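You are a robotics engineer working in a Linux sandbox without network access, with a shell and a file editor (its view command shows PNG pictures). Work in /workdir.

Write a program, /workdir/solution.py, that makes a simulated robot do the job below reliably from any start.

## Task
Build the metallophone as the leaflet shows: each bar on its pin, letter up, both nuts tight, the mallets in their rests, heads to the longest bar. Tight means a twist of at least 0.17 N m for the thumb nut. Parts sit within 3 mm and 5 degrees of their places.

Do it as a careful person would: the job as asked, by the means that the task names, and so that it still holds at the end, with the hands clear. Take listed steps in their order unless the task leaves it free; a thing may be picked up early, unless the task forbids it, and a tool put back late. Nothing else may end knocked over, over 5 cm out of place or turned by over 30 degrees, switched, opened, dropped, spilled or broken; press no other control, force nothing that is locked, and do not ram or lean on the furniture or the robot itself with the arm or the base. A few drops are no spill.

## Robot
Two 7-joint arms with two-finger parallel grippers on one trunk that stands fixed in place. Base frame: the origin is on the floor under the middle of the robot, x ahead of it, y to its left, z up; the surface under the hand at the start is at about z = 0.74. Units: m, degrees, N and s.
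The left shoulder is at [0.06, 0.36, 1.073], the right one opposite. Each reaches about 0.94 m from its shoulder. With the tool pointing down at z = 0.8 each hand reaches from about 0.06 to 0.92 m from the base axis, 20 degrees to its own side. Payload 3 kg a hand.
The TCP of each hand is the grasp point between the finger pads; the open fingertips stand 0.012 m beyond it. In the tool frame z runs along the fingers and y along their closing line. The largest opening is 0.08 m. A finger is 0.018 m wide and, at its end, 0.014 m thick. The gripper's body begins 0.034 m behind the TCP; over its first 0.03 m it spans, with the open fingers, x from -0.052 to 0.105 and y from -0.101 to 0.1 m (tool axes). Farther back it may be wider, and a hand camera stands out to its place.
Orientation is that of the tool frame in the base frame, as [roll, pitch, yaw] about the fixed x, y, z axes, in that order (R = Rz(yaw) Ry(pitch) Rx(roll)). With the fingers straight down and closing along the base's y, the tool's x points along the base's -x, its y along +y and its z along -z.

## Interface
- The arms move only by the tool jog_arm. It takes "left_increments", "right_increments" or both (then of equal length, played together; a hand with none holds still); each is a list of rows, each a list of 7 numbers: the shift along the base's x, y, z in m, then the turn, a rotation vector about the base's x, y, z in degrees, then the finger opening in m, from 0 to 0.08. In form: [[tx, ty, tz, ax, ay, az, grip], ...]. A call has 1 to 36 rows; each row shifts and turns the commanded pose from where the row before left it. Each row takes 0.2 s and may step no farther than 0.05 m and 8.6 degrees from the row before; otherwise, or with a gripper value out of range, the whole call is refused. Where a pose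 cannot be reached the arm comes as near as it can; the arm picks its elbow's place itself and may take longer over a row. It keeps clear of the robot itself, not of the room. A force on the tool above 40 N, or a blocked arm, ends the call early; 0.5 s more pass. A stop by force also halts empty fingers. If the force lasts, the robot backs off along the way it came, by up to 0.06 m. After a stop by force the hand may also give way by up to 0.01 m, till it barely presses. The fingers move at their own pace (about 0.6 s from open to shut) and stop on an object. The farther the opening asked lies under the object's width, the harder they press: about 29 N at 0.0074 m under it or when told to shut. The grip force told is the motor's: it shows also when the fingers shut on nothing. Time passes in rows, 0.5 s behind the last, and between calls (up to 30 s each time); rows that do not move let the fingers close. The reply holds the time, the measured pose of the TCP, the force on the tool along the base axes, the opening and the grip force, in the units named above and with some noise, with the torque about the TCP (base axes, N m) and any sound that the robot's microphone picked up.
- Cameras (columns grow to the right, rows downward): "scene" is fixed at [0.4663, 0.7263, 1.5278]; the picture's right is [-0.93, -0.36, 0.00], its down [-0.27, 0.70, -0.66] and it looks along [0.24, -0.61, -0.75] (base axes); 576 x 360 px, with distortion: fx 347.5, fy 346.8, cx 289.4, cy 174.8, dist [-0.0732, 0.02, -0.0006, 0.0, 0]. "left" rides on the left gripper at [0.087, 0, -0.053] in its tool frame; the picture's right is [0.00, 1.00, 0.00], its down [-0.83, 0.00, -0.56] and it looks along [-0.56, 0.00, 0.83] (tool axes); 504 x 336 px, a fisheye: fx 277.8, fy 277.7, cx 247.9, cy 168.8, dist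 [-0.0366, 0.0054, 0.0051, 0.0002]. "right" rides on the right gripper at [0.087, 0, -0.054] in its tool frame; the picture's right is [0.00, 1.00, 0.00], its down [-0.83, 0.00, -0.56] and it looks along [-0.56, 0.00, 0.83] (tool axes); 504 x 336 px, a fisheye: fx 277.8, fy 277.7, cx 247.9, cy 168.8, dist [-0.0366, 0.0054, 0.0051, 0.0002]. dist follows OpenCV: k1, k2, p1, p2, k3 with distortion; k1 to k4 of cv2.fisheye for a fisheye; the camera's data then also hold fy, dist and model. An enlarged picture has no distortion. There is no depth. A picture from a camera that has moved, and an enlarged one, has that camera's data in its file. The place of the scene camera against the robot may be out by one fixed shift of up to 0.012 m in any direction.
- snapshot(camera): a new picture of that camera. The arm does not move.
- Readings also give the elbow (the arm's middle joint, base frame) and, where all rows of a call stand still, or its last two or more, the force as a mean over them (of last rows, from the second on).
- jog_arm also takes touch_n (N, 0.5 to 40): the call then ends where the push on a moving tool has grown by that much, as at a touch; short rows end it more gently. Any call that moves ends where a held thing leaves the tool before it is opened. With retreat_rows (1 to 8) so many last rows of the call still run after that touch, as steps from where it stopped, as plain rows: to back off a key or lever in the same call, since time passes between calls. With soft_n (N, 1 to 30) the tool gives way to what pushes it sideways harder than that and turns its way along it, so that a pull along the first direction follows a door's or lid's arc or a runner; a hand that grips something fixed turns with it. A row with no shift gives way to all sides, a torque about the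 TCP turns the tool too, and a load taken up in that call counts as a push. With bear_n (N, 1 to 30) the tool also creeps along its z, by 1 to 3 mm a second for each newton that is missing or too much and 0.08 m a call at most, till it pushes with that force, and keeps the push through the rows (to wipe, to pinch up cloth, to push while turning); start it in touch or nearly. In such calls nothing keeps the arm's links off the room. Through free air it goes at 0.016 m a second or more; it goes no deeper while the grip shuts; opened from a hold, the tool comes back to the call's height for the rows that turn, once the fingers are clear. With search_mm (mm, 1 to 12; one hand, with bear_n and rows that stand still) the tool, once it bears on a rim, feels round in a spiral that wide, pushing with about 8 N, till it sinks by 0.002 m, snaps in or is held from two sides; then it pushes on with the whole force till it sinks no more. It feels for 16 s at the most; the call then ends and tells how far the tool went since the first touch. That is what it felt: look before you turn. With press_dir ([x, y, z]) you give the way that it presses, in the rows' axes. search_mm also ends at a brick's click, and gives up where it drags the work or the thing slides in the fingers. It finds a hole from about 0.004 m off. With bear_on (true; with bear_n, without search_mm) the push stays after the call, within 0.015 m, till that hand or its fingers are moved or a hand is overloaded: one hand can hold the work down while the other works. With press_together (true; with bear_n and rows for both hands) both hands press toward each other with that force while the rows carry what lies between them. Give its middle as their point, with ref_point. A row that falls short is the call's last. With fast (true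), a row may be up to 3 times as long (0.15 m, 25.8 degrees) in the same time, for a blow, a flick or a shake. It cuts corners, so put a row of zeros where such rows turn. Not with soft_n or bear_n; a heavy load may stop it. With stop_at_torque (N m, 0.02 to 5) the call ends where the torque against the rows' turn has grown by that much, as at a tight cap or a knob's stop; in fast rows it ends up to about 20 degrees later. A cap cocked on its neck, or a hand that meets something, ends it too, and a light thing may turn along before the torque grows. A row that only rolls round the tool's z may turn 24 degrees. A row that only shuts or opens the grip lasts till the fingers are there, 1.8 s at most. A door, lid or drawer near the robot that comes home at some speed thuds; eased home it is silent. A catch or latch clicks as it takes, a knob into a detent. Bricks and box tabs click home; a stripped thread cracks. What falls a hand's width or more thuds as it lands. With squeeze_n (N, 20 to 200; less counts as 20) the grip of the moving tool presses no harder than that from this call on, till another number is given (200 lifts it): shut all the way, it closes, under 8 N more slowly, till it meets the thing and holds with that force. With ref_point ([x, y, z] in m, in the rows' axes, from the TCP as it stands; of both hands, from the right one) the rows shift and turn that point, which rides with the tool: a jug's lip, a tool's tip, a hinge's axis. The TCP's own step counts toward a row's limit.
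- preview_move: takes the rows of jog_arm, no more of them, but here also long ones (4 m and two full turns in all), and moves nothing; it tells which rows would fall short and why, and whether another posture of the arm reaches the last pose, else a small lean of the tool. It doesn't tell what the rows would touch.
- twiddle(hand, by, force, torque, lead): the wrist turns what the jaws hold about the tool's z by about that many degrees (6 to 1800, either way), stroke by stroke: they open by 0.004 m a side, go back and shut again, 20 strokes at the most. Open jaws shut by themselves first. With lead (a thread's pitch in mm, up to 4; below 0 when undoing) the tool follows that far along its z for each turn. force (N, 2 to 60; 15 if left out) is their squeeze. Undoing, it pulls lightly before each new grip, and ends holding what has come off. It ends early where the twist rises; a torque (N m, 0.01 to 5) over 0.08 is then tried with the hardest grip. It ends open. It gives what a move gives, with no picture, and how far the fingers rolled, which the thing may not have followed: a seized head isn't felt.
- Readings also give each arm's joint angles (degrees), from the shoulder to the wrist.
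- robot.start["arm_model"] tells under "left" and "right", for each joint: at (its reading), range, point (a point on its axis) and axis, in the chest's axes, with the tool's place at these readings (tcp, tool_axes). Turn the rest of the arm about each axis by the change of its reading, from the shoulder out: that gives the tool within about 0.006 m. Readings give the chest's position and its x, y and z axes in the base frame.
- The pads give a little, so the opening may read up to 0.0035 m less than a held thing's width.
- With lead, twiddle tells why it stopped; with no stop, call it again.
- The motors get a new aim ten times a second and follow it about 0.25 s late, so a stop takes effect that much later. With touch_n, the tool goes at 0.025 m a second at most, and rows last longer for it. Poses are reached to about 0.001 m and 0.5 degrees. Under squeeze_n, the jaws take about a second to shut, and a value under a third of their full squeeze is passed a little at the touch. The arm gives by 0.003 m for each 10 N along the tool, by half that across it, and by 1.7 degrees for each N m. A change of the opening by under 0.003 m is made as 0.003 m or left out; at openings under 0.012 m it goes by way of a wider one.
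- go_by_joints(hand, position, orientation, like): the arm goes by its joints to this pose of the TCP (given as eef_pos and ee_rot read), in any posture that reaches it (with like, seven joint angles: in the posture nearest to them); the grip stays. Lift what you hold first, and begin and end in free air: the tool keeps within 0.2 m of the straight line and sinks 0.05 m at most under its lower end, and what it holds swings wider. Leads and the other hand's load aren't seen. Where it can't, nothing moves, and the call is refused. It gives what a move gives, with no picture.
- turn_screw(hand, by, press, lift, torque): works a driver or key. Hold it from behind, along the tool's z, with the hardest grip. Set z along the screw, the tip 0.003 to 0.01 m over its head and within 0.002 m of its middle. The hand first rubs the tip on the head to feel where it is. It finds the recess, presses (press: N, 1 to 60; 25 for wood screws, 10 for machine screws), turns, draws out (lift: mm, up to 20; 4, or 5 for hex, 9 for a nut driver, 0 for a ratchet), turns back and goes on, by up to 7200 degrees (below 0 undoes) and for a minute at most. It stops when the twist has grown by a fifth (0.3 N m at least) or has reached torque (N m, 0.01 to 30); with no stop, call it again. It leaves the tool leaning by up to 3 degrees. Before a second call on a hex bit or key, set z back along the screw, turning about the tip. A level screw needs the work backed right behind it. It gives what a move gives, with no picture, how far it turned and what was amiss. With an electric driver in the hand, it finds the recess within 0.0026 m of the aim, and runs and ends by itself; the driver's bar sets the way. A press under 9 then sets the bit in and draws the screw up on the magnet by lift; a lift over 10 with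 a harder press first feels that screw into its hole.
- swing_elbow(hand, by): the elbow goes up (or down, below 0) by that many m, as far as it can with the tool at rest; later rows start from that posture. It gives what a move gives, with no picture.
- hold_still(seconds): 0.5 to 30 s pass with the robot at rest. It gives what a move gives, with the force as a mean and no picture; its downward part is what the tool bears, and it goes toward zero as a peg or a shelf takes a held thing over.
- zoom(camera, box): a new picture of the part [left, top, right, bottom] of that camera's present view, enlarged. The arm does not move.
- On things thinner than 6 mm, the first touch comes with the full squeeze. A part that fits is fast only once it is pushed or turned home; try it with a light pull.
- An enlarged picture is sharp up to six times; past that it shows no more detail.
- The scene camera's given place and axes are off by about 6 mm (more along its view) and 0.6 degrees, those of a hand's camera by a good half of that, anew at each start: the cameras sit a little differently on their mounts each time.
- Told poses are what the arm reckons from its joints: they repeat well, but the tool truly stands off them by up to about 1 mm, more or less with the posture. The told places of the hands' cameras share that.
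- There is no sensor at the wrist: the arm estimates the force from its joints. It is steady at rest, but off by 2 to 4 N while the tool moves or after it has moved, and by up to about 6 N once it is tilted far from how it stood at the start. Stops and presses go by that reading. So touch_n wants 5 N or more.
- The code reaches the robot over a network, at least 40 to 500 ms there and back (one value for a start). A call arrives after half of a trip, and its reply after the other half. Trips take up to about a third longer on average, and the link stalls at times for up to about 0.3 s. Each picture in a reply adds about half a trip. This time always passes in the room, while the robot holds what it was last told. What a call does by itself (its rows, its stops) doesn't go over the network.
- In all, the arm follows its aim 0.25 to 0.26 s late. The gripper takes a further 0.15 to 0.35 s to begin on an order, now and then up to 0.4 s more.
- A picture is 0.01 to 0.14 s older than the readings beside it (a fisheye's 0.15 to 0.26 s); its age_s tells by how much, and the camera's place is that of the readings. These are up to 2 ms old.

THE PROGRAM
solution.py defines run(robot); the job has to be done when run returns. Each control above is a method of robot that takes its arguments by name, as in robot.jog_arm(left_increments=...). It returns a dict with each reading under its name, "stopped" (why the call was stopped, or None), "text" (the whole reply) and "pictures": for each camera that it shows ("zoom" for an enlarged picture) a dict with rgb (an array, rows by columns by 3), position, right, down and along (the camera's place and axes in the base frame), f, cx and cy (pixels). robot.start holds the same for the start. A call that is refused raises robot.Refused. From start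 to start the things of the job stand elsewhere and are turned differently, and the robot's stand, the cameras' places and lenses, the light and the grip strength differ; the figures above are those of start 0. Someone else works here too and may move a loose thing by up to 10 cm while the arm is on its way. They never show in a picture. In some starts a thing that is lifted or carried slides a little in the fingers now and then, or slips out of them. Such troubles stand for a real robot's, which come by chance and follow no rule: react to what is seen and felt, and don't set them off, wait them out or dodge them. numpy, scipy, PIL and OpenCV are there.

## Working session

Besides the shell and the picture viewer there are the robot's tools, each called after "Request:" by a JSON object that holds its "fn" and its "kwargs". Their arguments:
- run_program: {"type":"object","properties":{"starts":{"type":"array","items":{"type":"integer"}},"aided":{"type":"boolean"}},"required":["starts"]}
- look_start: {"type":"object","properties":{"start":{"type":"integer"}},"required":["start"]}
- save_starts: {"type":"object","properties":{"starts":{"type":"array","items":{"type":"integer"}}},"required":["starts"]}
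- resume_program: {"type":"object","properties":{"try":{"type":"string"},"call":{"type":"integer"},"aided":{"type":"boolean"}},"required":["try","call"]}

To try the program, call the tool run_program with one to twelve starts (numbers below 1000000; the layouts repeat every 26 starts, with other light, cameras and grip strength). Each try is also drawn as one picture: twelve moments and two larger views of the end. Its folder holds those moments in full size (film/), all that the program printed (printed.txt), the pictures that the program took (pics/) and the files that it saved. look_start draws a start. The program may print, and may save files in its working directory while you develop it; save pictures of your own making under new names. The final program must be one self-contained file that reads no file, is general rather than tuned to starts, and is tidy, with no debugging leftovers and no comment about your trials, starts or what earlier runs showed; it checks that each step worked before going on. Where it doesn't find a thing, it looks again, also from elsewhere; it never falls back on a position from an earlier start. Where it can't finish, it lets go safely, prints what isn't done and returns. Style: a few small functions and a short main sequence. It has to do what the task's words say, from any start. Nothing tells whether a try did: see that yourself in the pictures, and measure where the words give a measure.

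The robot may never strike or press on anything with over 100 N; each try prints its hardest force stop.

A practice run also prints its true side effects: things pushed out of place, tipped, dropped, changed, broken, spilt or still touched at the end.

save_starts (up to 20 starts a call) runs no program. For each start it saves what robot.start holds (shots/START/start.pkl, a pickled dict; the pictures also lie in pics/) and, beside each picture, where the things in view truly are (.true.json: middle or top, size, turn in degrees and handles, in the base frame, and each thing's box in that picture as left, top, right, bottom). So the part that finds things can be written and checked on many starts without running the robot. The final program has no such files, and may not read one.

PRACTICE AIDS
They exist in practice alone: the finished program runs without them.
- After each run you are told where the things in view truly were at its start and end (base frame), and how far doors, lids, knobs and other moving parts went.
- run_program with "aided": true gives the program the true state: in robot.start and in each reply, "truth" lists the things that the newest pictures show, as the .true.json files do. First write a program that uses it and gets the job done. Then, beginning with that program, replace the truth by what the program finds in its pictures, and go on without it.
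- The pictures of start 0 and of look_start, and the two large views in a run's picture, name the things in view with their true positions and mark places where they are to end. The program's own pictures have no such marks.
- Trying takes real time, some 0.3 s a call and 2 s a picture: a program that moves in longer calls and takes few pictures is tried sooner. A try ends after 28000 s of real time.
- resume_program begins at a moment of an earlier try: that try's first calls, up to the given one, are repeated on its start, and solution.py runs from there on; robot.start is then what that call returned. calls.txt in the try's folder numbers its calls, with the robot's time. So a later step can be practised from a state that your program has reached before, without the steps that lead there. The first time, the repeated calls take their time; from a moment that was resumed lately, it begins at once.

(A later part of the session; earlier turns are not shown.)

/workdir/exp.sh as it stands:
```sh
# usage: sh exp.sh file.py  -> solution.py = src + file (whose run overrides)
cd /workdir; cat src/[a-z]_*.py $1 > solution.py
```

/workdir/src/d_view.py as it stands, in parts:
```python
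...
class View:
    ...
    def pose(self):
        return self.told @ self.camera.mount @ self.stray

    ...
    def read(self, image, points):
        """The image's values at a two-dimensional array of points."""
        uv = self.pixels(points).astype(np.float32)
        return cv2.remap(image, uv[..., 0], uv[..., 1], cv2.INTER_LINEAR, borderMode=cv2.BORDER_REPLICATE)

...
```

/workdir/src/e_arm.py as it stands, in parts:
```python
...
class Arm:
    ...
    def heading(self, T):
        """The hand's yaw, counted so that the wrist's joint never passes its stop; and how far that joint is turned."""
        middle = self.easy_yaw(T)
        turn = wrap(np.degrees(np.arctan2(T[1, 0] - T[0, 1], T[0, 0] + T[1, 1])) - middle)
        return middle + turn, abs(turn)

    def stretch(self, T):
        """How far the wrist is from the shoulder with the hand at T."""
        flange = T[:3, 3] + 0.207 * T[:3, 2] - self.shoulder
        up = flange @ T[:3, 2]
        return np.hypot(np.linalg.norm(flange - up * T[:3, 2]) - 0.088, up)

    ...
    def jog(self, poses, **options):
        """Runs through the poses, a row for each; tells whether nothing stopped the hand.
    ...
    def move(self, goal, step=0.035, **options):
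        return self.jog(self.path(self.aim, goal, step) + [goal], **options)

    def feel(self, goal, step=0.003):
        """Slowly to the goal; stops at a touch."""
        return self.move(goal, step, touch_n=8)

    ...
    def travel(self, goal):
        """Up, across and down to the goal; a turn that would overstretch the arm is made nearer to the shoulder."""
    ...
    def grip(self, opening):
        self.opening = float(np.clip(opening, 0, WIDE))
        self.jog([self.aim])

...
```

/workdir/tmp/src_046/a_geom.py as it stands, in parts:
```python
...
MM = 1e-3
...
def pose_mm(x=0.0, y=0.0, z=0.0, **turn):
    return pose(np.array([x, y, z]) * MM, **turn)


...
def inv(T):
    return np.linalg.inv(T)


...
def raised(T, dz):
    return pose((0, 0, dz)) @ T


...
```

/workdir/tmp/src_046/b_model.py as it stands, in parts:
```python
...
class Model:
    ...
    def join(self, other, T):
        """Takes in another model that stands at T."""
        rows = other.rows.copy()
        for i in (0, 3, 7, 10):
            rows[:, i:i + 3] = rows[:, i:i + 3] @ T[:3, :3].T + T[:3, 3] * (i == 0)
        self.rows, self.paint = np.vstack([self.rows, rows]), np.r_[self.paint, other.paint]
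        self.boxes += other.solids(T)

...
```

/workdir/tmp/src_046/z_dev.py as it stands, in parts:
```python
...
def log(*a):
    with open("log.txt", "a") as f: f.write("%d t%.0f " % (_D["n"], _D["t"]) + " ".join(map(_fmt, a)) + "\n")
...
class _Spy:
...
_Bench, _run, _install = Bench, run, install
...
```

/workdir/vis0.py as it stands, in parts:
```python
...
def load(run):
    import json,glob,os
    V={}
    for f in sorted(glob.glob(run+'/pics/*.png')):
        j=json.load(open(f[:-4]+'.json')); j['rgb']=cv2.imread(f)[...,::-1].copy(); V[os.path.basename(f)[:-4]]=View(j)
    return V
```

View /workdir/runs/050_start16/pics/005_left.png

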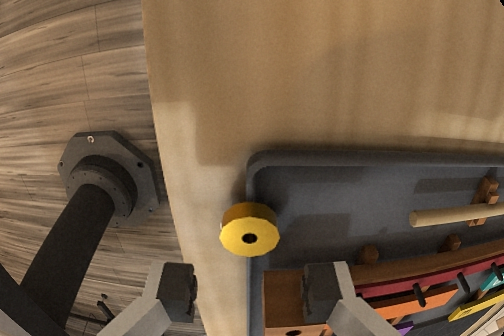

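```bash
cd /workdir && for r in 032 033 034 035 036 037 038 040 049; do echo "== $r"; tail -32 runs/${r}_start16/solution.py | sed -n '/^def run(robot)/,$p' | cut -c1-220 | tail -22; done 2>/dev/null | head -150; ls shots | head -50
```

```text
== 032
RESUME='/workdir/runs/031_start16/ck524.pkl'

def _tr(arm, tag):
    r = arm.robot.snapshot(camera=arm.side)
    s = "; ".join("%s %s yaw %s tilt %s" % (t["name"], t["centre"], t["yaw"], t["tilt"]) for t in r["truth"] if ("nut" in t["name"] or "tray" in t["name"]) and t["centre"][1] > 0.3)
    log(tag, s, arm.width, arm.force)
def carry(arm, part, goal):
    base = arm.aim
    _tr(arm, "gripped")
    for a in (8, -8, 16, -16, 0):
        arm.move(base @ pose(yaw=a)); _tr(arm, "yaw %d" % a)
    for dz in (0.003, 0.006, 0.012):
        arm.move(raised(base, dz), 0.003); _tr(arm, "lift %g" % dz)
    arm.robot.hold_still(seconds=10); _tr(arm, "waited")
    base = arm.aim
    for a in (8, -8, 16, -16, 24, -24, 0):
        arm.move(base @ pose(roll=a)); _tr(arm, "roll %d" % a)
    for a in (8, -8, 16, -16, 24, -24, 0):
        arm.move(base @ pose(pitch=a)); _tr(arm, "pitch %d" % a)
    arm.move(raised(base, 0.02), 0.003); _tr(arm, "lift more")
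    raise Unfinished("experiment")
def clear_hands(bench): pass
== 033
RESUME='/workdir/runs/031_start16/ck524.pkl'

def _tr(arm, tag):
    r = arm.robot.snapshot(camera=arm.side)
    s = "; ".join("%s %s yaw %s tilt %s" % (t["name"][-4:], t["centre"], t["yaw"], t["tilt"]) for t in r["truth"] if ("nut" in t["name"] or "tray" in t["name"]) and t["centre"][1] > 0.3)
    log(tag, s, arm.width, arm.force, np.array(r["left_torque"]))
def carry(arm, part, goal):
    base = arm.aim
    _tr(arm, "gripped")
    arm.grip(0.032); arm.move(raised(base, 0.015), 0.005)
    base = raised(base @ pose(yaw=90 if arm.heading(base @ pose(yaw=90))[1] < arm.heading(base @ pose(yaw=-90))[1] else -90), 0.0015)
    arm.move(raised(base, 0.015)); arm.feel(base); arm.grip(0); _tr(arm, "regripped")
    c = pose_mm(z=-9)
    for axis, amp in (("roll", 6), ("roll", 10), ("pitch", 8), ("roll", 14), ("pitch", 14), ("roll", 20)):
        for k in range(3):
            for a in (amp, -amp):
                arm.move(base @ c @ pose(**{axis: a}) @ inv(c))
                if k != 1: _tr(arm, "  %s %d" % (axis, a))
        arm.move(base); arm.move(raised(base, 0.008), 0.003); _tr(arm, "lift test")
        arm.move(base, 0.003); arm.grip(0.032); _tr(arm, "open"); arm.grip(0)
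    raise Unfinished("experiment")
def clear_hands(bench): pass
== 034
    s = "; ".join("%s %s yaw %s tilt %s" % (t["name"][-4:], t["centre"], t["yaw"], t["tilt"]) for t in r["truth"] if ("nut" in t["name"] or "tray" in t["name"]) and t["centre"][1] > 0.3)
    log(tag, s, arm.width, arm.force, arm.tq)
def carry(arm, part, goal):
    base = arm.aim
    _tr(arm, "gripped")
    arm.grip(0.032); arm.move(raised(base, 0.015), 0.005)
    base = raised(base @ pose(yaw=90 if arm.heading(base @ pose(yaw=90))[1] < arm.heading(base @ pose(yaw=-90))[1] else -90), 0.0015)
    arm.move(raised(base, 0.015)); arm.feel(base); arm.grip(0); _tr(arm, "regripped")
    c = pose_mm(z=-9)
    for axis, amp in (("roll", 6), ("roll", 10), ("pitch", 8), ("roll", 14), ("pitch", 14), ("roll", 20)):
        for k in range(3):
            for a in (amp, -amp):
                arm.move(base @ c @ pose(**{axis: a}) @ inv(c))
                if k != 1: _tr(arm, "  %s %d" % (axis, a))
        arm.move(base); arm.move(raised(base, 0.008), 0.003); _tr(arm, "lift test")
        arm.move(base, 0.003); arm.grip(0.032); _tr(arm, "open"); arm.grip(0)
    raise Unfinished("experiment")
def clear_hands(bench): pass
_note = Arm.note
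def note(self, reply):
    self.tq = np.array(reply[self.side + "_torque"]); return _note(self, reply)
Arm.note = note
== 035
RESUME='/workdir/runs/031_start16/ck524.pkl'

def _tr(arm, tag):
    r = arm.robot.snapshot(camera=arm.side)
    s = "; ".join("%s %s yaw %s tilt %s" % (t["name"][-4:], t["centre"], t["yaw"], t["tilt"]) for t in r["truth"] if ("nut" in t["name"] or "tray" in t["name"]) and t["centre"][1] > 0.3)
    log(tag, s, arm.width, arm.force, arm.tq)
def carry(arm, part, goal):
    nut = pose(part.pose[:3, 3] + (0, 0, 0.013))
    arm.grip(0.032); arm.move(raised(arm.aim, 0.03), 0.01); arm.grip(0)
    for way in (0, 180, 90, 270, 45, 0, 180):
        T = nut @ pose(yaw=way) @ pose_mm(16.5, 0, 12)
        if arm.heading(T)[1] > 90: T = T @ pose(yaw=180)
        arm.move(raised(T, 0.02)); arm.move(raised(T, 0.002), 0.005)
        arm.move(raised(T, -0.014), 0.002, touch_n=32); _tr(arm, "press %d" % way)
        arm.robot.hold_still(seconds=5); _tr(arm, "  held")
        arm.move(raised(T, 0.02), 0.01); _tr(arm, "  off")
    raise Unfinished("experiment")
def clear_hands(bench): pass
_note = Arm.note
def note(self, reply):
    self.tq = np.array(reply[self.side + "_torque"]); return _note(self, reply)
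Arm.note = note
== 036
def run(robot):
    global Bench, survey, bring_frame_near
    if "RESUME" in globals():
        Bench = lambda r: dbg_restore(r, RESUME); survey = bring_frame_near = lambda b: None
    else: Bench = lambda r: _Bench(_Spy(r))
    _run(robot); log("END real", round(time.time() - _D["t0"]))
RESUME='/workdir/runs/031_start16/ck524.pkl'
== 037
def run(robot):
    global Bench, survey, bring_frame_near
    if "RESUME" in globals():
        Bench = lambda r: dbg_restore(r, RESUME); survey = bring_frame_near = lambda b: None
    else: Bench = lambda r: _Bench(_Spy(r))
    _run(robot); log("END real", round(time.time() - _D["t0"]))
RESUME='/workdir/runs/031_start16/ck524.pkl'
== 038
def run(robot):
    global Bench, survey, bring_frame_near
    if "RESUME" in globals():
        Bench = lambda r: dbg_restore(r, RESUME); survey = bring_frame_near = lambda b: None
    else: Bench = lambda r: _Bench(_Spy(r))
    _run(robot); log("END real", round(time.time() - _D["t0"]))
RESUME='/workdir/runs/031_start16/ck524.pkl'
== 040
def run(robot):
    global Bench, survey, bring_frame_near
    if "RESUME" in globals():
        Bench = lambda r: dbg_restore(r, RESUME); survey = bring_frame_near = lambda b: None
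    else: Bench = lambda r: _Bench(_Spy(r))
    _run(robot); log("END real", round(time.time() - _D["t0"]))
== 049
    s = "; ".join("%s %s yaw %s tilt %s" % (t["name"][-4:], t["centre"], t["yaw"], t["tilt"]) for t in r["truth"] if ("nut" in t["name"] or "tray" in t["name"]) and t["centre"][1] > 0.15)
    log(tag, s, arm.width, arm.force, np.array(r["left_torque"]), "R", np.array(r["right_contact_force"]))
def run(robot):
    bench = _Bench(_Spy(robot)); L, R = bench.arms
    R.travel(pose((0.55, -0.1, 0.95), 180))
    hand = pose((0.574, 0.528, 0.7605), 90)
    L.opening = 0.04; L.travel(raised(hand, 0.03)); _tr(L, "over"); L.feel(hand); L.grip(0); _tr(L, "gripped")
    hand = pose((0.0, -0.12, 0)) @ hand
    L.move(hand, 0.006); _tr(L, "dragged")
    R.grip(0)
    P = pose((0.586, 0.245, 0.757), -90) @ pose(pitch=-20)
    log("stretch", R.stretch(P), R.heading(P))
    R.travel(raised(P, 0.04)); R.feel(raised(P, -0.004)); log("R at", R.at); _tr(L, "touched")
    R.jog([R.aim] * 8, bear_n=22, bear_on=True); _tr(L, "pinned")
    for amp in (6, 12, 20, 30):
        for a in (amp, -amp):
            L.move(raised(hand, 0.002) @ pose(yaw=a), 0.01); _tr(L, "  yaw %d" % a)
        L.move(raised(hand, 0.002)); L.move(raised(hand, 0.010), 0.003); _tr(L, "lift test")
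        L.move(hand, 0.003)
    L.grip(0.032); _tr(L, "open")
    L.note(L.robot.twiddle(hand="left", by=-180, force=60, torque=1.5)); L.aim = L.at; _tr(L, "twiddled")
    L.grip(0); L.move(raised(L.aim, 0.012), 0.003); _tr(L, "lift test")
0
1
10
11
12
13
14
15
16
17
18
19
2
20
21
22
23
24
25
3
4
42
5
6
68
7
8
9
94
```

```bash
cd /workdir && for r in 032 034 035; do echo "== $r"; grep -v 'fit#' runs/${r}_start16/log.txt | cut -c1-170 | awk 'NR%2==0' | head -36; done; python3 -c "
import json
for t in json.load(open('shots/16/pics/000_scene.true.json')) if isinstance(json.load(open('shots/16/pics/000_scene.true.json')),list) else json.load(open('shots/16/pics/000_scene.true.json'))['things']:
    if 'tray' in t['name'] or 'nut' in t['name']: print(t)
"
```

```text
== 032
524 t0 CHECKPOINT 524
536 t1010 gripped 0.0244 [-0.5 -0.1 -15.1|0.9 -0.8 -89.7] (0.5 0.1 -0.1 0.1 -0 -0.3) (1 2.3 -0.1)
539 t1012 yaw 8 thumb nut [0.574, 0.528, 0.753] yaw -180.0 tilt 0; pin rail tray [0.765, 0.453, 0.749] yaw -90.0 tilt 0 0.0239 (-0.2 1.5 -1.3)
543 t1015 yaw 16 thumb nut [0.574, 0.528, 0.753] yaw 180.0 tilt 0; pin rail tray [0.765, 0.453, 0.749] yaw -90.0 tilt 0 0.0232 (1.2 -1.9 1)
547 t1019 yaw 0 thumb nut [0.574, 0.53, 0.753] yaw 174.0 tilt 0; pin rail tray [0.756, 0.434, 0.749] yaw -96.0 tilt 0 0.0242 (1.5 1.6 -0.8)
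551 t1022 lift 0.006 thumb nut [0.574, 0.53, 0.759] yaw 174.0 tilt 0; pin rail tray [0.756, 0.434, 0.752] yaw -96.0 tilt 1 0.0242 (1.5 2.8 -3.9)
555 t1034 waited thumb nut [0.574, 0.53, 0.766] yaw 174.0 tilt 0; pin rail tray [0.755, 0.434, 0.755] yaw -96.0 tilt 2 0.0242 (3 -0.1 -3.6)
559 t1037 roll -8 thumb nut [0.575, 0.53, 0.764] yaw 173.0 tilt 5; pin rail tray [0.757, 0.433, 0.755] yaw -97.0 tilt 3 0.0244 (0.3 0.6 -3.5)
562 t1040 STOP jog_arm stopped in row 6 (left hand): the held thing left the tool; the commanded pose is now the measured one
565 t1043 roll 24 thumb nut [0.582, 0.532, 0.754] yaw 173.0 tilt 0; pin rail tray [0.763, 0.434, 0.749] yaw -97.0 tilt 0 0.0 (2 0.6 4.6)
569 t1047 roll 0 thumb nut [0.584, 0.532, 0.754] yaw 173.0 tilt 0; pin rail tray [0.764, 0.434, 0.749] yaw -97.0 tilt 0 0.0 (1.4 0.1 -1.2)
573 t1050 pitch -8 thumb nut [0.584, 0.532, 0.754] yaw 173.0 tilt 0; pin rail tray [0.764, 0.434, 0.749] yaw -97.0 tilt 0 0.0 (0.5 0.5 0.8)
577 t1054 pitch -16 thumb nut [0.584, 0.532, 0.754] yaw 173.0 tilt 0; pin rail tray [0.764, 0.434, 0.749] yaw -97.0 tilt 0 0.0 (0.1 1 0.2)
581 t1059 pitch -24 thumb nut [0.584, 0.533, 0.754] yaw 173.0 tilt 0; pin rail tray [0.764, 0.434, 0.749] yaw -97.0 tilt 0 0.0 (1 -1.2 2.8)
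585 t1063 lift more thumb nut [0.584, 0.531, 0.754] yaw 173.0 tilt 0; pin rail tray [0.765, 0.433, 0.749] yaw -97.0 tilt 0 0.0 (1.6 1.2 -1.3)
== 034
524 t0 CHECKPOINT 524
536 t1011 gripped 0.0244 [-0.1 -0.2 -14.9|0.5 -0.3 -89.9] (0.2 0.2 -0.3 0.1 0.1 -0.1) (2.1 0.6 0.2)
543 t1021 regripped  nut [0.574, 0.527, 0.753] yaw -180.0 tilt 0; tray [0.765, 0.452, 0.749] yaw -90.0 tilt 0 0.0244 (0.4 0.6 0.1) (0.01 0.03 -0.25)
547 t1024   roll -6  nut [0.574, 0.527, 0.754] yaw -180.0 tilt 0; tray [0.765, 0.453, 0.749] yaw -90.0 tilt 0 0.0246 (-0.5 -1 6.7) (-0.19 0.3 0.02)
553 t1029   roll -6  nut [0.573, 0.527, 0.754] yaw -180.0 tilt 0; tray [0.764, 0.453, 0.749] yaw -90.0 tilt 0 0.0246 (-1.4 1.3 7) (-0.5 0.25 -0.09)
559 t1035 open  nut [0.572, 0.527, 0.754] yaw -180.0 tilt 0; tray [0.764, 0.453, 0.749] yaw -90.0 tilt 0 0.0322 (0.7 1.5 0.4) (-0.18 0.11 -0.11)
564 t1039   roll -10  nut [0.574, 0.528, 0.754] yaw -180.0 tilt 1; tray [0.765, 0.454, 0.749] yaw -90.0 tilt 0 0.0246 (2.6 3.6 11.7) (-0.31 0.48 -0.22)
570 t1046   roll -10  nut [0.574, 0.527, 0.754] yaw -180.0 tilt 1; tray [0.765, 0.454, 0.749] yaw -90.0 tilt 0 0.0246 (0.1 5.2 15) (-0.64 0.11 -0.06)
576 t1053 open  nut [0.572, 0.528, 0.754] yaw -180.0 tilt 1; tray [0.763, 0.454, 0.749] yaw -90.0 tilt 0 0.0322 (-0.6 0.3 -1.4) (0.06 -0.01 -0.09)
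581 t1057   pitch -8  nut [0.573, 0.527, 0.754] yaw -180.0 tilt 1; tray [0.764, 0.453, 0.749] yaw -90.0 tilt 0 0.0244 (0.1 2 13) (-0.27 0.32 -0.16)
587 t1063   pitch -8  nut [0.573, 0.527, 0.753] yaw -180.0 tilt 1; tray [0.765, 0.453, 0.749] yaw -90.0 tilt 0 0.0244 (0.4 0.6 16.6) (-0.16 0.22 0)
593 t1069 open  nut [0.572, 0.527, 0.754] yaw -180.0 tilt 0; tray [0.763, 0.454, 0.749] yaw -90.0 tilt 0 0.0322 (0.9 0.3 -0.5) (-0.11 0.23 -0.23)
598 t1074   roll -14  nut [0.574, 0.527, 0.754] yaw -180.0 tilt 1; tray [0.765, 0.454, 0.749] yaw -90.0 tilt 0 0.0248 (-1.9 1.4 22.5) (-0.68 0.38 -0.04)
601 t1080 TEXT jog_arm stops so far: 1, the hardest at 40 N
603 t1081 TEXT jog_arm stops so far: 1, the hardest at 40 N
605 t1083 TEXT jog_arm stops so far: 1, the hardest at 40 N
607 t1084 lift test  nut [0.572, 0.527, 0.755] yaw -179.0 tilt 0; tray [0.764, 0.454, 0.75] yaw -89.0 tilt 0 0.0239 (-0.2 0.7 -2.2) (-0.18 0.24 -0.01)
609 t1088 TEXT jog_arm stops so far: 1, the hardest at 40 N
611 t1090 TEXT jog_arm stops so far: 1, the hardest at 40 N
613 t1091   pitch 14  nut [0.573, 0.527, 0.753] yaw -179.0 tilt 0; tray [0.765, 0.454, 0.749] yaw -89.0 tilt 0 0.0244 (0.8 2.3 9.4) (-0.32 -0.05 -0.17)
615 t1093   pitch -14  nut [0.572, 0.527, 0.753] yaw -179.0 tilt 1; tray [0.764, 0.454, 0.749] yaw -89.0 tilt 0 0.0244 (-0.1 -0.8 7.5) (-0.31 0.16 -0.1)
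617 t1097 TEXT jog_arm stops so far: 1, the hardest at 40 N
619 t1098   pitch 14  nut [0.574, 0.527, 0.753] yaw -180.0 tilt 1; tray [0.766, 0.453, 0.749] yaw -90.0 tilt 0 0.0244 (2.6 -1.6 9.4) (-0.06 0.32 -0.01)
621 t1100   pitch -14  nut [0.573, 0.527, 0.753] yaw -179.0 tilt 1; tray [0.765, 0.454, 0.749] yaw -89.0 tilt 0 0.0244 (-0.9 -1.6 10.4) (-0.22 -0.19 -0.26)
623 t1104 TEXT jog_arm stops so far: 1, the hardest at 40 N
625 t1106 TEXT jog_arm stops so far: 1, the hardest at 40 N
627 t1108 open  nut [0.572, 0.527, 0.753] yaw -179.0 tilt 0; tray [0.764, 0.454, 0.749] yaw -89.0 tilt 0 0.0322 (1.2 1.6 1.8) (-0.23 0.42 0.02)
629 t1111 TEXT jog_arm stops so far: 1, the hardest at 40 N
631 t1113 STOP jog_arm stopped in row 4 (left hand): the force on the tool passed its limit at 40 N (the readings are from after the stop); the commanded pose is now the 
632 t1113   roll -20  nut [0.575, 0.517, 0.753] yaw -178.0 tilt 0; tray [0.768, 0.448, 0.749] yaw -88.0 tilt 0 0.0 (1.7 -0.1 3.5) (-0.01 0.45 -0.16)
634 t1117 TEXT jog_arm stops so far: 2, the hardest at 40 N
636 t1119   roll 20  nut [0.575, 0.514, 0.753] yaw -178.0 tilt 0; tray [0.769, 0.447, 0.749] yaw -88.0 tilt 0 0.0 (6.5 1.8 25.5) (-0.16 0.07 -0.1)
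637 t1121 TEXT jog_arm stops so far: 3, the hardest at 40 N
639 t1122 TEXT jog_arm stops so far: 3, the hardest at 40 N
641 t1123 lift test  nut [0.567, 0.509, 0.753] yaw -177.0 tilt 0; tray [0.762, 0.444, 0.749] yaw -87.0 tilt 0 0.0 (2.6 0.8 10.7) (-0.22 -0.03 0.12)
643 t1127 TEXT jog_arm stops so far: 3, the hardest at 40 N
== 035
524 t0 CHECKPOINT 524
536 t1011 gripped 0.0244 [0.3 -0.2 -15.1|-0.1 0.7 -89.8] (-0.3 0.2 -0.1 0.1 -0 -0.2) (2.2 0.2 0.1)
543 t1023 press 0  nut [0.575, 0.528, 0.753] yaw 180.0 tilt 1; tray [0.766, 0.453, 0.749] yaw -90.0 tilt 0 0.0 (0.4 -0.7 5.9) (0.04 0.24 0.01)
547 t1031   off  nut [0.575, 0.528, 0.753] yaw 180.0 tilt 0; tray [0.765, 0.453, 0.749] yaw -90.0 tilt 0 0.0 (0.6 0.1 1) (-0.04 0.05 -0.14)
551 t1036 press 180  nut [0.576, 0.528, 0.753] yaw 180.0 tilt 0; tray [0.767, 0.453, 0.749] yaw -90.0 tilt 0 0.0 (0.3 0.7 4) (0.01 0.12 -0.04)
555 t1044   off  nut [0.576, 0.528, 0.753] yaw 180.0 tilt 0; tray [0.767, 0.452, 0.749] yaw -90.0 tilt 0 0.0 (-0.8 2.2 -0.3) (-0.27 0.22 -0.19)
559 t1052 press 90  nut [0.577, 0.528, 0.753] yaw 180.0 tilt 0; tray [0.768, 0.453, 0.749] yaw -90.0 tilt 0 0.0 (0.7 2.1 3.1) (-0.24 0.38 -0.05)
563 t1060   off  nut [0.577, 0.528, 0.753] yaw 180.0 tilt 0; tray [0.768, 0.452, 0.749] yaw -90.0 tilt 0 0.0 (1.8 0.6 2.2) (-0.15 0.39 -0.1)
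567 t1066 press 270  nut [0.578, 0.528, 0.753] yaw 180.0 tilt 0; tray [0.769, 0.453, 0.749] yaw -90.0 tilt 0 0.0 (0.5 2.1 3.9) (-0.12 0.02 -0.12)
571 t1073   off  nut [0.578, 0.528, 0.753] yaw 180.0 tilt 0; tray [0.769, 0.453, 0.749] yaw -90.0 tilt 0 0.0 (0.4 0.4 -0.4) (0.11 0.17 -0.21)
575 t1083 press 45  nut [0.579, 0.529, 0.753] yaw 180.0 tilt 0; tray [0.77, 0.453, 0.749] yaw -90.0 tilt 0 0.0 (-0.9 -0.7 4.1) (-0.02 -0.05 0.02)
579 t1090   off  nut [0.579, 0.529, 0.753] yaw 180.0 tilt 0; tray [0.77, 0.453, 0.749] yaw -90.0 tilt 0 0.0 (-1.1 1.2 1.2) (-0.13 -0.12 -0.06)
583 t1098 press 0  nut [0.58, 0.529, 0.753] yaw 180.0 tilt 0; tray [0.771, 0.453, 0.749] yaw -90.0 tilt 0 0.0 (2.1 1.6 4.8) (-0.14 0.47 -0.11)
587 t1105   off  nut [0.58, 0.529, 0.753] yaw 180.0 tilt 0; tray [0.771, 0.453, 0.749] yaw -90.0 tilt 0 0.0 (1.8 0.6 -0.7) (-0.11 0.41 -0.12)
593 t1117   held  nut [0.58, 0.529, 0.753] yaw 180.0 tilt 0; tray [0.771, 0.453, 0.749] yaw -90.0 tilt 0 0.0 (-0.3 0.5 -1.7) (-0.26 0.12 0.16)
595 t1119 END real 61
{'name': 'thumb nut', 'centre': [0.574, 0.528, 0.753], 'size': [0.025, 0.025, 0.013], 'yaw': 180.0, 'tilt': 0, 'foot_top_z': [0.747, 0.76], 'box': [262, 290, 273, 301]}
{'name': 'thumb nut', 'centre': [0.583, -0.118, 0.752], 'size': [0.025, 0.025, 0.013], 'yaw': 52.0, 'tilt': 7, 'foot_top_z': [0.744, 0.761], 'box': [360, 143, 368, 150]}
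{'name': 'keeper tray', 'centre': [0.763, -0.185, 0.749], 'size': [0.215, 0.385, 0.018], 'yaw': -89.0, 'tilt': 0, 'foot_top_z': [0.74, 0.758], 'box': [259, 96, 384, 156]}
```

```bash
cd /workdir && cat > tmp/ex_two.py <<'EOF'

def _tr(arm, tag):
    r = arm.robot.snapshot(camera=arm.side)
    s = "; ".join("%s %s yaw %s tilt %s" % (t["name"][-4:], t["centre"], t["yaw"], t["tilt"]) for t in r["truth"] if ("nut" in t["name"] or "tray" in t["name"]) and t["centre"][1] > 0.15)
    log(tag, s, arm.width, "F", np.array(r["left_contact_force"]), np.array(r["left_torque"]), "R", np.array(r["right_contact_force"]), r["left_grip_force"])
def run(robot):
    bench = _Bench(_Spy(robot)); L, R = bench.arms
    R.travel(pose((0.55, -0.1, 0.95), 180))
    hand = pose((0.574, 0.528, 0.7585), 90) @ pose(pitch=15)
    L.opening = 0.04; L.travel(raised(hand, 0.03)); _tr(L, "over"); L.feel(hand); L.grip(0); _tr(L, "gripped")
    hand = pose((0.0, -0.17, 0)) @ hand
    L.move(hand, 0.006); _tr(L, "dragged")
    r = L.robot.snapshot(camera="left")
    nut = [t for t in r["truth"] if "nut" in t["name"] and t["centre"][1] > 0.15][0]
    a = np.radians(nut["yaw"] - 180)
    spot = np.array(nut["centre"][:2]) + 0.085 * np.array([np.sin(a), -np.cos(a)])
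    R.grip(0)
    P = pose((*spot, 0.772), 75) @ pose(pitch=-45)
    log("stretch", R.stretch(P), R.heading(P), P)
    R.travel(pose((-0.03, -0.1, 0.06)) @ P); R.move(raised(P, 0.02), 0.01); R.feel(raised(P, -0.008)); log("R at", R.at); _tr(L, "touched")
    for k in range(12):
        R.move(raised(R.aim, -0.0012)); r = L.robot.snapshot(camera="left")
        if r["right_contact_force"][2] > 28: break
    _tr(L, "pinned")
    for dz in (0.002, 0.004, 0.006, 0.008, 0.010):
        L.move(raised(hand, dz), 0.003); _tr(L, "pull %g" % dz)
        for a in (5, -5, 0):
            L.move(raised(hand, dz) @ pose(yaw=a)); _tr(L, "   yaw %d" % a)
        for a in (4, -4, 0):
            L.move(raised(hand, dz) @ pose(roll=a)); _tr(L, "   roll %d" % a)
    L.move(raised(hand, 0.02), 0.003); _tr(L, "end")
EOF
sh exp.sh tmp/ex_two.py
```

```text
(no output)
```

Request:
{"fn": "run_program", "kwargs": {"starts": [16], "aided": true}}

```text
start 16: the program crashed; ended at 8 s after 4 calls; force stops 0; side effects: none; picture: runs/058_start16/film.png
truly, at the start (base frame, m): metallophone frame middle [0.743, 0.086, 0.784], turned 180.0 degrees; pin rail middle [0.765, 0.488, 0.77], turned 0.0 degrees; keeper strip middle [0.764, -0.22, 0.759], turned 1.0 degrees; red tone bar middle [0.854, -0.108, 0.757], turned -89.0 degrees; orange tone bar middle [0.673, 0.435, 0.757], turned -90.0 degrees; yellow tone bar middle [0.858, 0.377, 0.757], turned -90.0 degrees; green tone bar middle [0.67, -0.169, 0.757], turned -89.0 degrees; teal tone bar middle [0.858, 0.435, 0.757], turned -90.0 degrees; blue tone bar middle [0.669, -0.111, 0.757], turned -89.0 degrees; purple tone bar middle [0.673, 0.377, 0.757], turned -90.0 degrees; white tone bar middle [0.855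, -0.166, 0.757], turned -89.0 degrees; mallet middle [0.765, 0.533, 0.758], turned 180.0 degrees; mallet middle [0.765, -0.266, 0.758], turned -179.0 degrees; thumb nut middle [0.574, 0.528, 0.753], turned 180.0 degrees; thumb nut middle [0.583, -0.118, 0.752], turned 52.0 degrees; keeper tray middle [0.763, -0.185, 0.749], turned -89.0 degrees
truly, at the end (base frame, m): metallophone frame middle [0.743, 0.086, 0.784], turned 180.0 degrees; pin rail middle [0.765, 0.488, 0.77], turned 0.0 degrees; keeper strip middle [0.764, -0.22, 0.759], turned 1.0 degrees; red tone bar middle [0.854, -0.108, 0.757], turned -89.0 degrees; orange tone bar middle [0.673, 0.435, 0.757], turned -90.0 degrees; yellow tone bar middle [0.858, 0.377, 0.757], turned -90.0 degrees; green tone bar middle [0.67, -0.169, 0.757], turned -89.0 degrees; teal tone bar middle [0.858, 0.435, 0.757], turned -90.0 degrees; blue tone bar middle [0.669, -0.111, 0.757], turned -89.0 degrees; purple tone bar middle [0.673, 0.377, 0.757], turned -90.0 degrees; white tone bar middle [0.855, -0.166, 0.757], turned -89.0 degrees; mallet middle [0.765, 0.533, 0.758], turned 180.0 degrees; mallet middle [0.765, -0.266, 0.758], turned -179.0 degrees; thumb nut middle [0.574, 0.528, 0.753], turned 180.0 degrees; thumb nut middle [0.583, -0.118, 0.752], turned 52.0 degrees; pin rail tray middle [0.765, 0.453, 0.749], turned -90.0 degrees
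Traceback (most recent call last):
  File "solution.py", line 1570, in run
    L.opening = 0.04; L.travel(raised(hand, 0.03)); _tr(L, "over"); L.feel(hand); L.grip(0); _tr(L, "gripped")
                                                    ~~~^^^^^^^^^^^
  File "solution.py", line 1565, in _tr
    log(tag, s, arm.width, "F", np.array(r["left_contact_force"]), np.array(r["left_torque"]), "R", np.array(r["right_contact_force"]), r["left_grip_force"])
                                         ~^^^^^^^^^^^^^^^^^^^^^^
KeyError: 'left_contact_force'
```

```bash
cd /workdir && python3 - <<'EOF'
s=open('tmp/ex_two.py').read()
s=s.replace('''    log(tag, s, arm.width, "F"''','''    r = arm.robot.hold_still(seconds=0.5)
    log(tag, s, arm.width, "F"''')
s=s.replace('''-0.0012)); r = L.robot.snapshot(camera="left")''','''-0.0012)); r = L.robot.hold_still(seconds=0.5)''')
open('tmp/ex_two.py','w').write(s)
EOF
sh exp.sh tmp/ex_two.py
```

```text
(no output)
```

Request:
{"fn": "run_program", "kwargs": {"starts": [16], "aided": true}}

```text
start 16: the program ran to its end; ended at 161 s after 156 calls; force stops 0; side effects: mp tray l is still touched; picture: runs/059_start16/film.png
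truly, at the start (base frame, m): metallophone frame middle [0.743, 0.086, 0.784], turned 180.0 degrees; pin rail middle [0.765, 0.488, 0.77], turned 0.0 degrees; keeper strip middle [0.764, -0.22, 0.759], turned 1.0 degrees; red tone bar middle [0.854, -0.108, 0.757], turned -89.0 degrees; orange tone bar middle [0.673, 0.435, 0.757], turned -90.0 degrees; yellow tone bar middle [0.858, 0.377, 0.757], turned -90.0 degrees; green tone bar middle [0.67, -0.169, 0.757], turned -89.0 degrees; teal tone bar middle [0.858, 0.435, 0.757], turned -90.0 degrees; blue tone bar middle [0.669, -0.111, 0.757], turned -89.0 degrees; purple tone bar middle [0.673, 0.377, 0.757], turned -90.0 degrees; white tone bar middle [0.855, -0.166, 0.757], turned -89.0 degrees; mallet middle [0.765, 0.533, 0.758], turned 180.0 degrees; mallet middle [0.765, -0.266, 0.758], turned -179.0 degrees; thumb nut middle [0.574, 0.528, 0.753], turned 180.0 degrees; thumb nut middle [0.583, -0.118, 0.752], turned 52.0 degrees; keeper tray middle [0.763, -0.185, 0.749], turned -89.0 degrees
truly, at the end (base frame, m): metallophone frame middle [0.744, 0.077, 0.784], turned -178.0 degrees; pin rail middle [0.767, 0.385, 0.77], turned 21.0 degrees; keeper strip middle [0.764, -0.22, 0.759], turned 1.0 degrees; red tone bar middle [0.854, -0.108, 0.757], turned -89.0 degrees; orange tone bar middle [0.698, 0.303, 0.757], turned -70.0 degrees; yellow tone bar middle [0.892, 0.315, 0.757], turned -69.0 degrees; teal tone bar middle [0.872, 0.368, 0.757], turned -69.0 degrees; purple tone bar middle [0.719, 0.249, 0.757], turned -70.0 degrees; white tone bar middle [0.855, -0.166, 0.757], turned -89.0 degrees; mallet middle [0.75, 0.427, 0.758], turned -159.0 degrees; mallet middle [0.765, -0.266, 0.758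], turned -179.0 degrees; thumb nut middle [0.575, 0.355, 0.757], turned -159.0 degrees; pin rail tray middle [0.779, 0.352, 0.749], turned -69.0 degrees
```

```bash
cd /workdir && cut -c1-220 runs/059_start16/log.txt
```

```text
5 t10 over  nut [0.574, 0.528, 0.753] yaw 180.0 tilt 0; tray [0.765, 0.453, 0.749] yaw -90.0 tilt 0 0.04 F (1.3 1.6 0.1) (-0.14 0.09 0.01) R (-0.7 -1.2 -1.6) 0.0
9 t16 gripped  nut [0.574, 0.528, 0.753] yaw 180.0 tilt 0; tray [0.765, 0.453, 0.749] yaw -90.0 tilt 0 0.0246 F (1.3 0.1 1.7) (-0.19 -0.14 0.13) R (-0.7 -1.4 -1.6) 21.1
13 t26 dragged  nut [0.573, 0.356, 0.753] yaw -159.0 tilt 0; tray [0.778, 0.354, 0.749] yaw -69.0 tilt 0 0.0228 F (0.8 6.6 3.2) (-0.1 0.1 -0.05) R (-0.9 -1.3 -1.4) 20.6
15 t27 stretch 0.6689862621733236 (np.float64(435.0), np.float64(160.48514058516514)) [603.5 276.6 772.0|-0.0 -45.0 75.0]
20 t47 R at [604.2 276.6 765.3|0.3 -45.1 74.9]
22 t48 touched  nut [0.573, 0.355, 0.753] yaw -159.0 tilt 0; tray [0.778, 0.354, 0.749] yaw -69.0 tilt 0 0.0228 F (0.7 5.1 3.3) (-0.1 0.05 -0.08) R (1.3 -0.2 1.6) 20.9
48 t75 pinned  nut [0.573, 0.355, 0.753] yaw -159.0 tilt 0; tray [0.778, 0.354, 0.749] yaw -69.0 tilt 0 0.0228 F (2.2 4.5 2.2) (-0.07 0.04 -0.11) R (1.7 0.4 24.1) 20.4
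51 t77 pull 0.002  nut [0.573, 0.355, 0.753] yaw -159.0 tilt 0; tray [0.778, 0.354, 0.749] yaw -69.0 tilt 0 0.0228 F (1.7 4.8 0.6) (-0.01 0.03 -0.23) R (1.7 0.1 24.1) 21.1
54 t80    yaw 5  nut [0.573, 0.354, 0.753] yaw -159.0 tilt 1; tray [0.778, 0.354, 0.749] yaw -69.0 tilt 0 0.0232 F (-2 -1.9 -2.5) (0.25 -0.03 -0.3) R (1.1 0 25.6) 21.2
57 t83    yaw -5  nut [0.573, 0.355, 0.754] yaw -159.0 tilt 1; tray [0.778, 0.354, 0.749] yaw -69.0 tilt 0 0.023 F (-2.2 -3.5 -0.8) (0.03 0.16 0.45) R (2.3 1.5 23) 20.8
60 t85    yaw 0  nut [0.573, 0.355, 0.754] yaw -159.0 tilt 0; tray [0.778, 0.354, 0.749] yaw -69.0 tilt 0 0.0228 F (-3.6 1.1 -3.6) (-0.2 0.03 -0.31) R (2.4 1.2 23.2) 21.0
63 t87    roll 4  nut [0.574, 0.355, 0.754] yaw -159.0 tilt 2; tray [0.778, 0.354, 0.749] yaw -69.0 tilt 0 0.023 F (-3.1 0.5 -2.1) (-0.11 -0.48 -0.09) R (1.8 1.7 25.5) 20.7
66 t90    roll -4  nut [0.573, 0.355, 0.754] yaw -159.0 tilt 2; tray [0.778, 0.354, 0.749] yaw -69.0 tilt 0 0.023 F (-5.4 0.3 1.9) (-0.3 0.12 -0.27) R (2.7 0.1 22.7) 20.9
69 t92    roll 0  nut [0.574, 0.355, 0.754] yaw -159.0 tilt 1; tray [0.779, 0.354, 0.749] yaw -69.0 tilt 0 0.0228 F (-6 -0.3 0.8) (-0.22 -0.16 -0.01) R (2.8 0.1 22.8) 21.3
72 t94 pull 0.004  nut [0.574, 0.355, 0.754] yaw -159.0 tilt 1; tray [0.779, 0.354, 0.749] yaw -69.0 tilt 0 0.0228 F (-4.3 0.1 -3.6) (-0.19 -0.16 -0.02) R (2.8 0.4 22.7) 20.9
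75 t96    yaw 5  nut [0.574, 0.355, 0.754] yaw -159.0 tilt 1; tray [0.779, 0.354, 0.749] yaw -69.0 tilt 0 0.0232 F (-3.1 -0.2 -6.3) (-0.01 -0.05 -0.36) R (2.8 0.5 22.8) 21.0
78 t99    yaw -5  nut [0.574, 0.355, 0.754] yaw -159.0 tilt 1; tray [0.779, 0.354, 0.749] yaw -69.0 tilt 0 0.0228 F (-1.9 -1.9 -5.9) (0.1 0.16 0.17) R (3.1 0.9 22.5) 21.3
81 t101    yaw 0  nut [0.574, 0.355, 0.754] yaw -159.0 tilt 1; tray [0.779, 0.354, 0.749] yaw -69.0 tilt 0 0.0228 F (-2.9 -0.8 -6.1) (0 -0.11 -0.28) R (3.4 1.2 22.5) 21.4
84 t104    roll 4  nut [0.574, 0.355, 0.754] yaw -159.0 tilt 3; tray [0.779, 0.354, 0.749] yaw -69.0 tilt 0 0.0228 F (-2.3 1.6 -7.5) (-0.08 -0.22 -0.08) R (3.6 1.2 22.6) 21.2
87 t106    roll -4  nut [0.574, 0.355, 0.754] yaw -159.0 tilt 2; tray [0.779, 0.354, 0.749] yaw -69.0 tilt 0 0.0228 F (-2.4 -0.2 -7.4) (-0.04 0.34 -0.24) R (3.6 1.2 22.3) 21.6
90 t108    roll 0  nut [0.574, 0.355, 0.754] yaw -159.0 tilt 1; tray [0.779, 0.354, 0.749] yaw -69.0 tilt 0 0.0228 F (-0.7 0.3 -7.2) (0.19 0.18 0.06) R (3.7 1 22.5) 20.8
93 t111 pull 0.006  nut [0.574, 0.355, 0.754] yaw -159.0 tilt 1; tray [0.779, 0.354, 0.749] yaw -69.0 tilt 0 0.0228 F (-0.5 0.9 -13.2) (0.24 0.22 0.03) R (3.4 0.8 22.6) 21.1
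96 t113    yaw 5  nut [0.574, 0.355, 0.754] yaw -159.0 tilt 1; tray [0.779, 0.354, 0.749] yaw -69.0 tilt 0 0.0232 F (-1.5 1 -12.6) (0.04 0.14 -0.16) R (3.6 0.8 22.7) 20.9
99 t116    yaw -5  nut [0.574, 0.355, 0.754] yaw -159.0 tilt 1; tray [0.779, 0.353, 0.749] yaw -69.0 tilt 0 0.0228 F (-1.4 -0.4 -10.4) (-0.29 0.2 0.18) R (4.1 1.4 22.3) 21.4
102 t118    yaw 0  nut [0.575, 0.355, 0.754] yaw -159.0 tilt 1; tray [0.779, 0.353, 0.749] yaw -69.0 tilt 0 0.0228 F (-0.2 -3.2 -7.3) (0.05 -0.08 -0.23) R (4.2 1.6 22.3) 21.2
105 t120    roll 4  nut [0.574, 0.355, 0.754] yaw -159.0 tilt 4; tray [0.779, 0.353, 0.749] yaw -69.0 tilt 0 0.0228 F (5.5 0.6 -7.2) (0.22 0.25 -0.18) R (3.3 0.2 22.8) 21.4
108 t123    roll -4  nut [0.574, 0.355, 0.754] yaw -159.0 tilt 3; tray [0.779, 0.353, 0.749] yaw -69.0 tilt 0 0.0228 F (-4.3 0.5 -3.5) (-0.1 0.06 -0.47) R (3.7 0.3 22.4) 20.7
111 t125    roll 0  nut [0.574, 0.355, 0.754] yaw -159.0 tilt 1; tray [0.779, 0.353, 0.749] yaw -69.0 tilt 0 0.0228 F (-2.5 -0.4 -5.2) (-0.16 0.04 -0.05) R (3.7 0.2 22.4) 20.3
114 t127 pull 0.008  nut [0.574, 0.355, 0.755] yaw -159.0 tilt 1; tray [0.779, 0.353, 0.749] yaw -69.0 tilt 0 0.0228 F (-2.5 0.4 -10.9) (-0.12 0.07 -0.05) R (3.4 0.4 22.6) 20.8
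117 t130    yaw 5  nut [0.574, 0.355, 0.755] yaw -159.0 tilt 3; tray [0.779, 0.353, 0.749] yaw -69.0 tilt 0 0.0232 F (-2.6 0.3 -7.7) (-0.05 -0.03 -0.3) R (3.6 0.6 22.4) 21.0
120 t132    yaw -5  nut [0.574, 0.355, 0.755] yaw -159.0 tilt 1; tray [0.779, 0.353, 0.749] yaw -69.0 tilt 0 0.0228 F (-0.7 0.3 -5.3) (-0.29 0.1 0.09) R (3.7 0.8 22) 21.1
123 t135    yaw 0  nut [0.574, 0.355, 0.755] yaw -159.0 tilt 3; tray [0.779, 0.353, 0.749] yaw -69.0 tilt 0 0.0228 F (-1.3 0.9 -3.9) (-0.08 0.04 -0.38) R (3.8 1 22.2) 21.1
126 t137    roll 4  nut [0.574, 0.355, 0.755] yaw -159.0 tilt 2; tray [0.779, 0.353, 0.749] yaw -69.0 tilt 0 0.0228 F (3.2 -1 -4.4) (-0.17 -0.04 -0.12) R (3.2 1.4 22.6) 20.9
129 t139    roll -4  nut [0.574, 0.355, 0.755] yaw -159.0 tilt 5; tray [0.779, 0.353, 0.749] yaw -69.0 tilt 0 0.0228 F (-2.6 -0.6 -3.1) (0.18 0.01 -0.56) R (3.6 1.1 22.1) 20.9
132 t142    roll 0  nut [0.574, 0.355, 0.755] yaw -159.0 tilt 1; tray [0.779, 0.353, 0.749] yaw -69.0 tilt 0 0.0228 F (-0.8 -0.8 -3.6) (0.03 0.2 -0.12) R (3.6 1.2 22.2) 21.2
135 t144 pull 0.01  nut [0.574, 0.355, 0.755] yaw -159.0 tilt 1; tray [0.779, 0.353, 0.749] yaw -69.0 tilt 0 0.0228 F (-0.7 -0.6 -6.6) (0.03 0.18 -0.13) R (3.7 1.2 22.2) 21.1
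138 t146    yaw 5  nut [0.574, 0.355, 0.755] yaw -159.0 tilt 2; tray [0.779, 0.353, 0.749] yaw -69.0 tilt 0 0.023 F (3 2.9 -6.6) (-0.01 0.01 -0.25) R (3.2 0.6 22.6) 20.8
141 t149    yaw -5  nut [0.574, 0.355, 0.755] yaw -160.0 tilt 2; tray [0.779, 0.353, 0.749] yaw -69.0 tilt 0 0.0228 F (2.6 -0.3 -5.4) (0.03 0.31 0.07) R (2.9 0.5 22.6) 21.1
144 t151    yaw 0  nut [0.574, 0.355, 0.755] yaw -159.0 tilt 5; tray [0.779, 0.353, 0.749] yaw -69.0 tilt 0 0.0225 F (3.9 2.1 -4.1) (-0.04 0.31 -0.37) R (2.7 0 22.7) 21.1
147 t153    roll 4  nut [0.574, 0.355, 0.755] yaw -159.0 tilt 4; tray [0.779, 0.353, 0.749] yaw -69.0 tilt 0 0.0223 F (3.6 1.7 -4.5) (-0.01 0.23 -0.16) R (2.3 -0.3 22.5) 21.6
150 t156    roll -4  nut [0.573, 0.355, 0.755] yaw -159.0 tilt 2; tray [0.779, 0.353, 0.749] yaw -69.0 tilt 0 0.0225 F (-0.9 0.7 -0.7) (-0.04 0.13 -0.36) R (2.9 0.1 22) 20.6
153 t158    roll 0  nut [0.574, 0.355, 0.755] yaw -159.0 tilt 2; tray [0.779, 0.353, 0.749] yaw -69.0 tilt 0 0.0225 F (-1 1.1 -0.6) (-0.34 0.23 -0.25) R (2.9 0.1 22.1) 20.9
154 t160 STOP jog_arm stopped in row 6 (left hand): the held thing left the tool; the commanded pose is now the measured one
156 t161 end  nut [0.575, 0.355, 0.757] yaw -159.0 tilt 0; tray [0.779, 0.352, 0.749] yaw -69.0 tilt 0 0.0 F (0.6 0.2 -1.6) (0.15 0.1 -0.04) R (2.1 -0.9 3.1) 16.6
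```

```bash
cd /workdir && cat > tmp/ex_one.py <<'EOF'

def _tr(arm, tag):
    r = arm.robot.snapshot(camera=arm.side)
    ts = [t for t in r["truth"] if ("nut" in t["name"] or "tray" in t["name"]) and t["centre"][1] > 0.15]
    s = "; ".join("%s %s yaw %s tilt %s" % (t["name"][-4:], t["centre"], t["yaw"], t["tilt"]) for t in ts)
    r = arm.robot.hold_still(seconds=0.5)
    log(tag, s, arm.width, "F", np.array(r["left_contact_force"]), np.array(r["left_torque"]))
    return [t for t in ts if "nut" in t["name"]][0]
def run(robot):
    bench = _Bench(_Spy(robot)); L, R = bench.arms
    hand = pose((0.574, 0.528, 0.7595), 90)
    L.opening = 0.034; L.travel(raised(hand, 0.03)); nut = _tr(L, "over")
    c = pose_mm(z=-5)
    for amp, lift in ((4, 5), (4, 5), (6, 6), (6, 6), (8, 7), (8, 7), (10, 8), (10, 8)):
        hand = pose((*nut["centre"][:2], nut["centre"][2] + 0.006), 90)
        L.move(raised(hand, 0.004)); L.feel(hand); L.grip(0)
        up = raised(hand, lift * MM); L.move(up, 0.003); _tr(L, "lifted")
        rock = [up @ c @ pose(roll=amp * s) @ inv(c) for s in (0.7, 1, 0.7, 0, -0.7, -1, -0.7, 0)]
        L.jog(rock[:3] + rock[1:2]); _tr(L, "  + %d" % amp)
        L.jog(rock[2:6] + rock[5:6]); _tr(L, "  - %d" % amp)
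        L.jog(rock[6:] + rock * 4 + [up]); _tr(L, "  rocked")
        L.feel(hand); L.grip(0.034); nut = _tr(L, "open")
        if nut["centre"][2] > 0.76 or abs(nut["tilt"]) > 12: break
EOF
sh exp.sh tmp/ex_one.py
```

```text
(no output)
```

Request:
{"fn": "run_program", "kwargs": {"starts": [16], "aided": true}}

```text
start 16: the program ran to its end; ended at 200 s after 156 calls; force stops 0; side effects: none; picture: runs/060_start16/film.png
truly, at the start (base frame, m): metallophone frame middle [0.743, 0.086, 0.784], turned 180.0 degrees; pin rail middle [0.765, 0.488, 0.77], turned 0.0 degrees; keeper strip middle [0.764, -0.22, 0.759], turned 1.0 degrees; red tone bar middle [0.854, -0.108, 0.757], turned -89.0 degrees; orange tone bar middle [0.673, 0.435, 0.757], turned -90.0 degrees; yellow tone bar middle [0.858, 0.377, 0.757], turned -90.0 degrees; green tone bar middle [0.67, -0.169, 0.757], turned -89.0 degrees; teal tone bar middle [0.858, 0.435, 0.757], turned -90.0 degrees; blue tone bar middle [0.669, -0.111, 0.757], turned -89.0 degrees; purple tone bar middle [0.673, 0.377, 0.757], turned -90.0 degrees; white tone bar middle [0.855, -0.166, 0.757], turned -89.0 degrees; mallet middle [0.765, 0.533, 0.758], turned 180.0 degrees; mallet middle [0.765, -0.266, 0.758], turned -179.0 degrees; thumb nut middle [0.574, 0.528, 0.753], turned 180.0 degrees; thumb nut middle [0.583, -0.118, 0.752], turned 52.0 degrees; keeper tray middle [0.763, -0.185, 0.749], turned -89.0 degrees
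truly, at the end (base frame, m): metallophone frame middle [0.743, 0.086, 0.784], turned 180.0 degrees; pin rail middle [0.763, 0.489, 0.77], turned 0.0 degrees; keeper strip middle [0.764, -0.22, 0.759], turned 1.0 degrees; red tone bar middle [0.854, -0.108, 0.757], turned -89.0 degrees; orange tone bar middle [0.672, 0.434, 0.757], turned -90.0 degrees; yellow tone bar middle [0.859, 0.377, 0.757], turned -89.0 degrees; green tone bar middle [0.67, -0.169, 0.757], turned -89.0 degrees; teal tone bar middle [0.854, 0.437, 0.757], turned -88.0 degrees; blue tone bar middle [0.669, -0.111, 0.757], turned -89.0 degrees; purple tone bar middle [0.674, 0.376, 0.757], turned -89.0 degrees; white tone bar middle [0.855, -0.166, 0.757], turned -89.0 degrees; mallet middle [0.765, 0.531, 0.758], turned -180.0 degrees; mallet middle [0.765, -0.266, 0.758], turned -179.0 degrees; thumb nut middle [0.574, 0.525, 0.754], turned -180.0 degrees; thumb nut middle [0.583, -0.118, 0.752], turned 52.0 degrees; pin rail tray middle [0.765, 0.45, 0.749], turned -90.0 degrees
```

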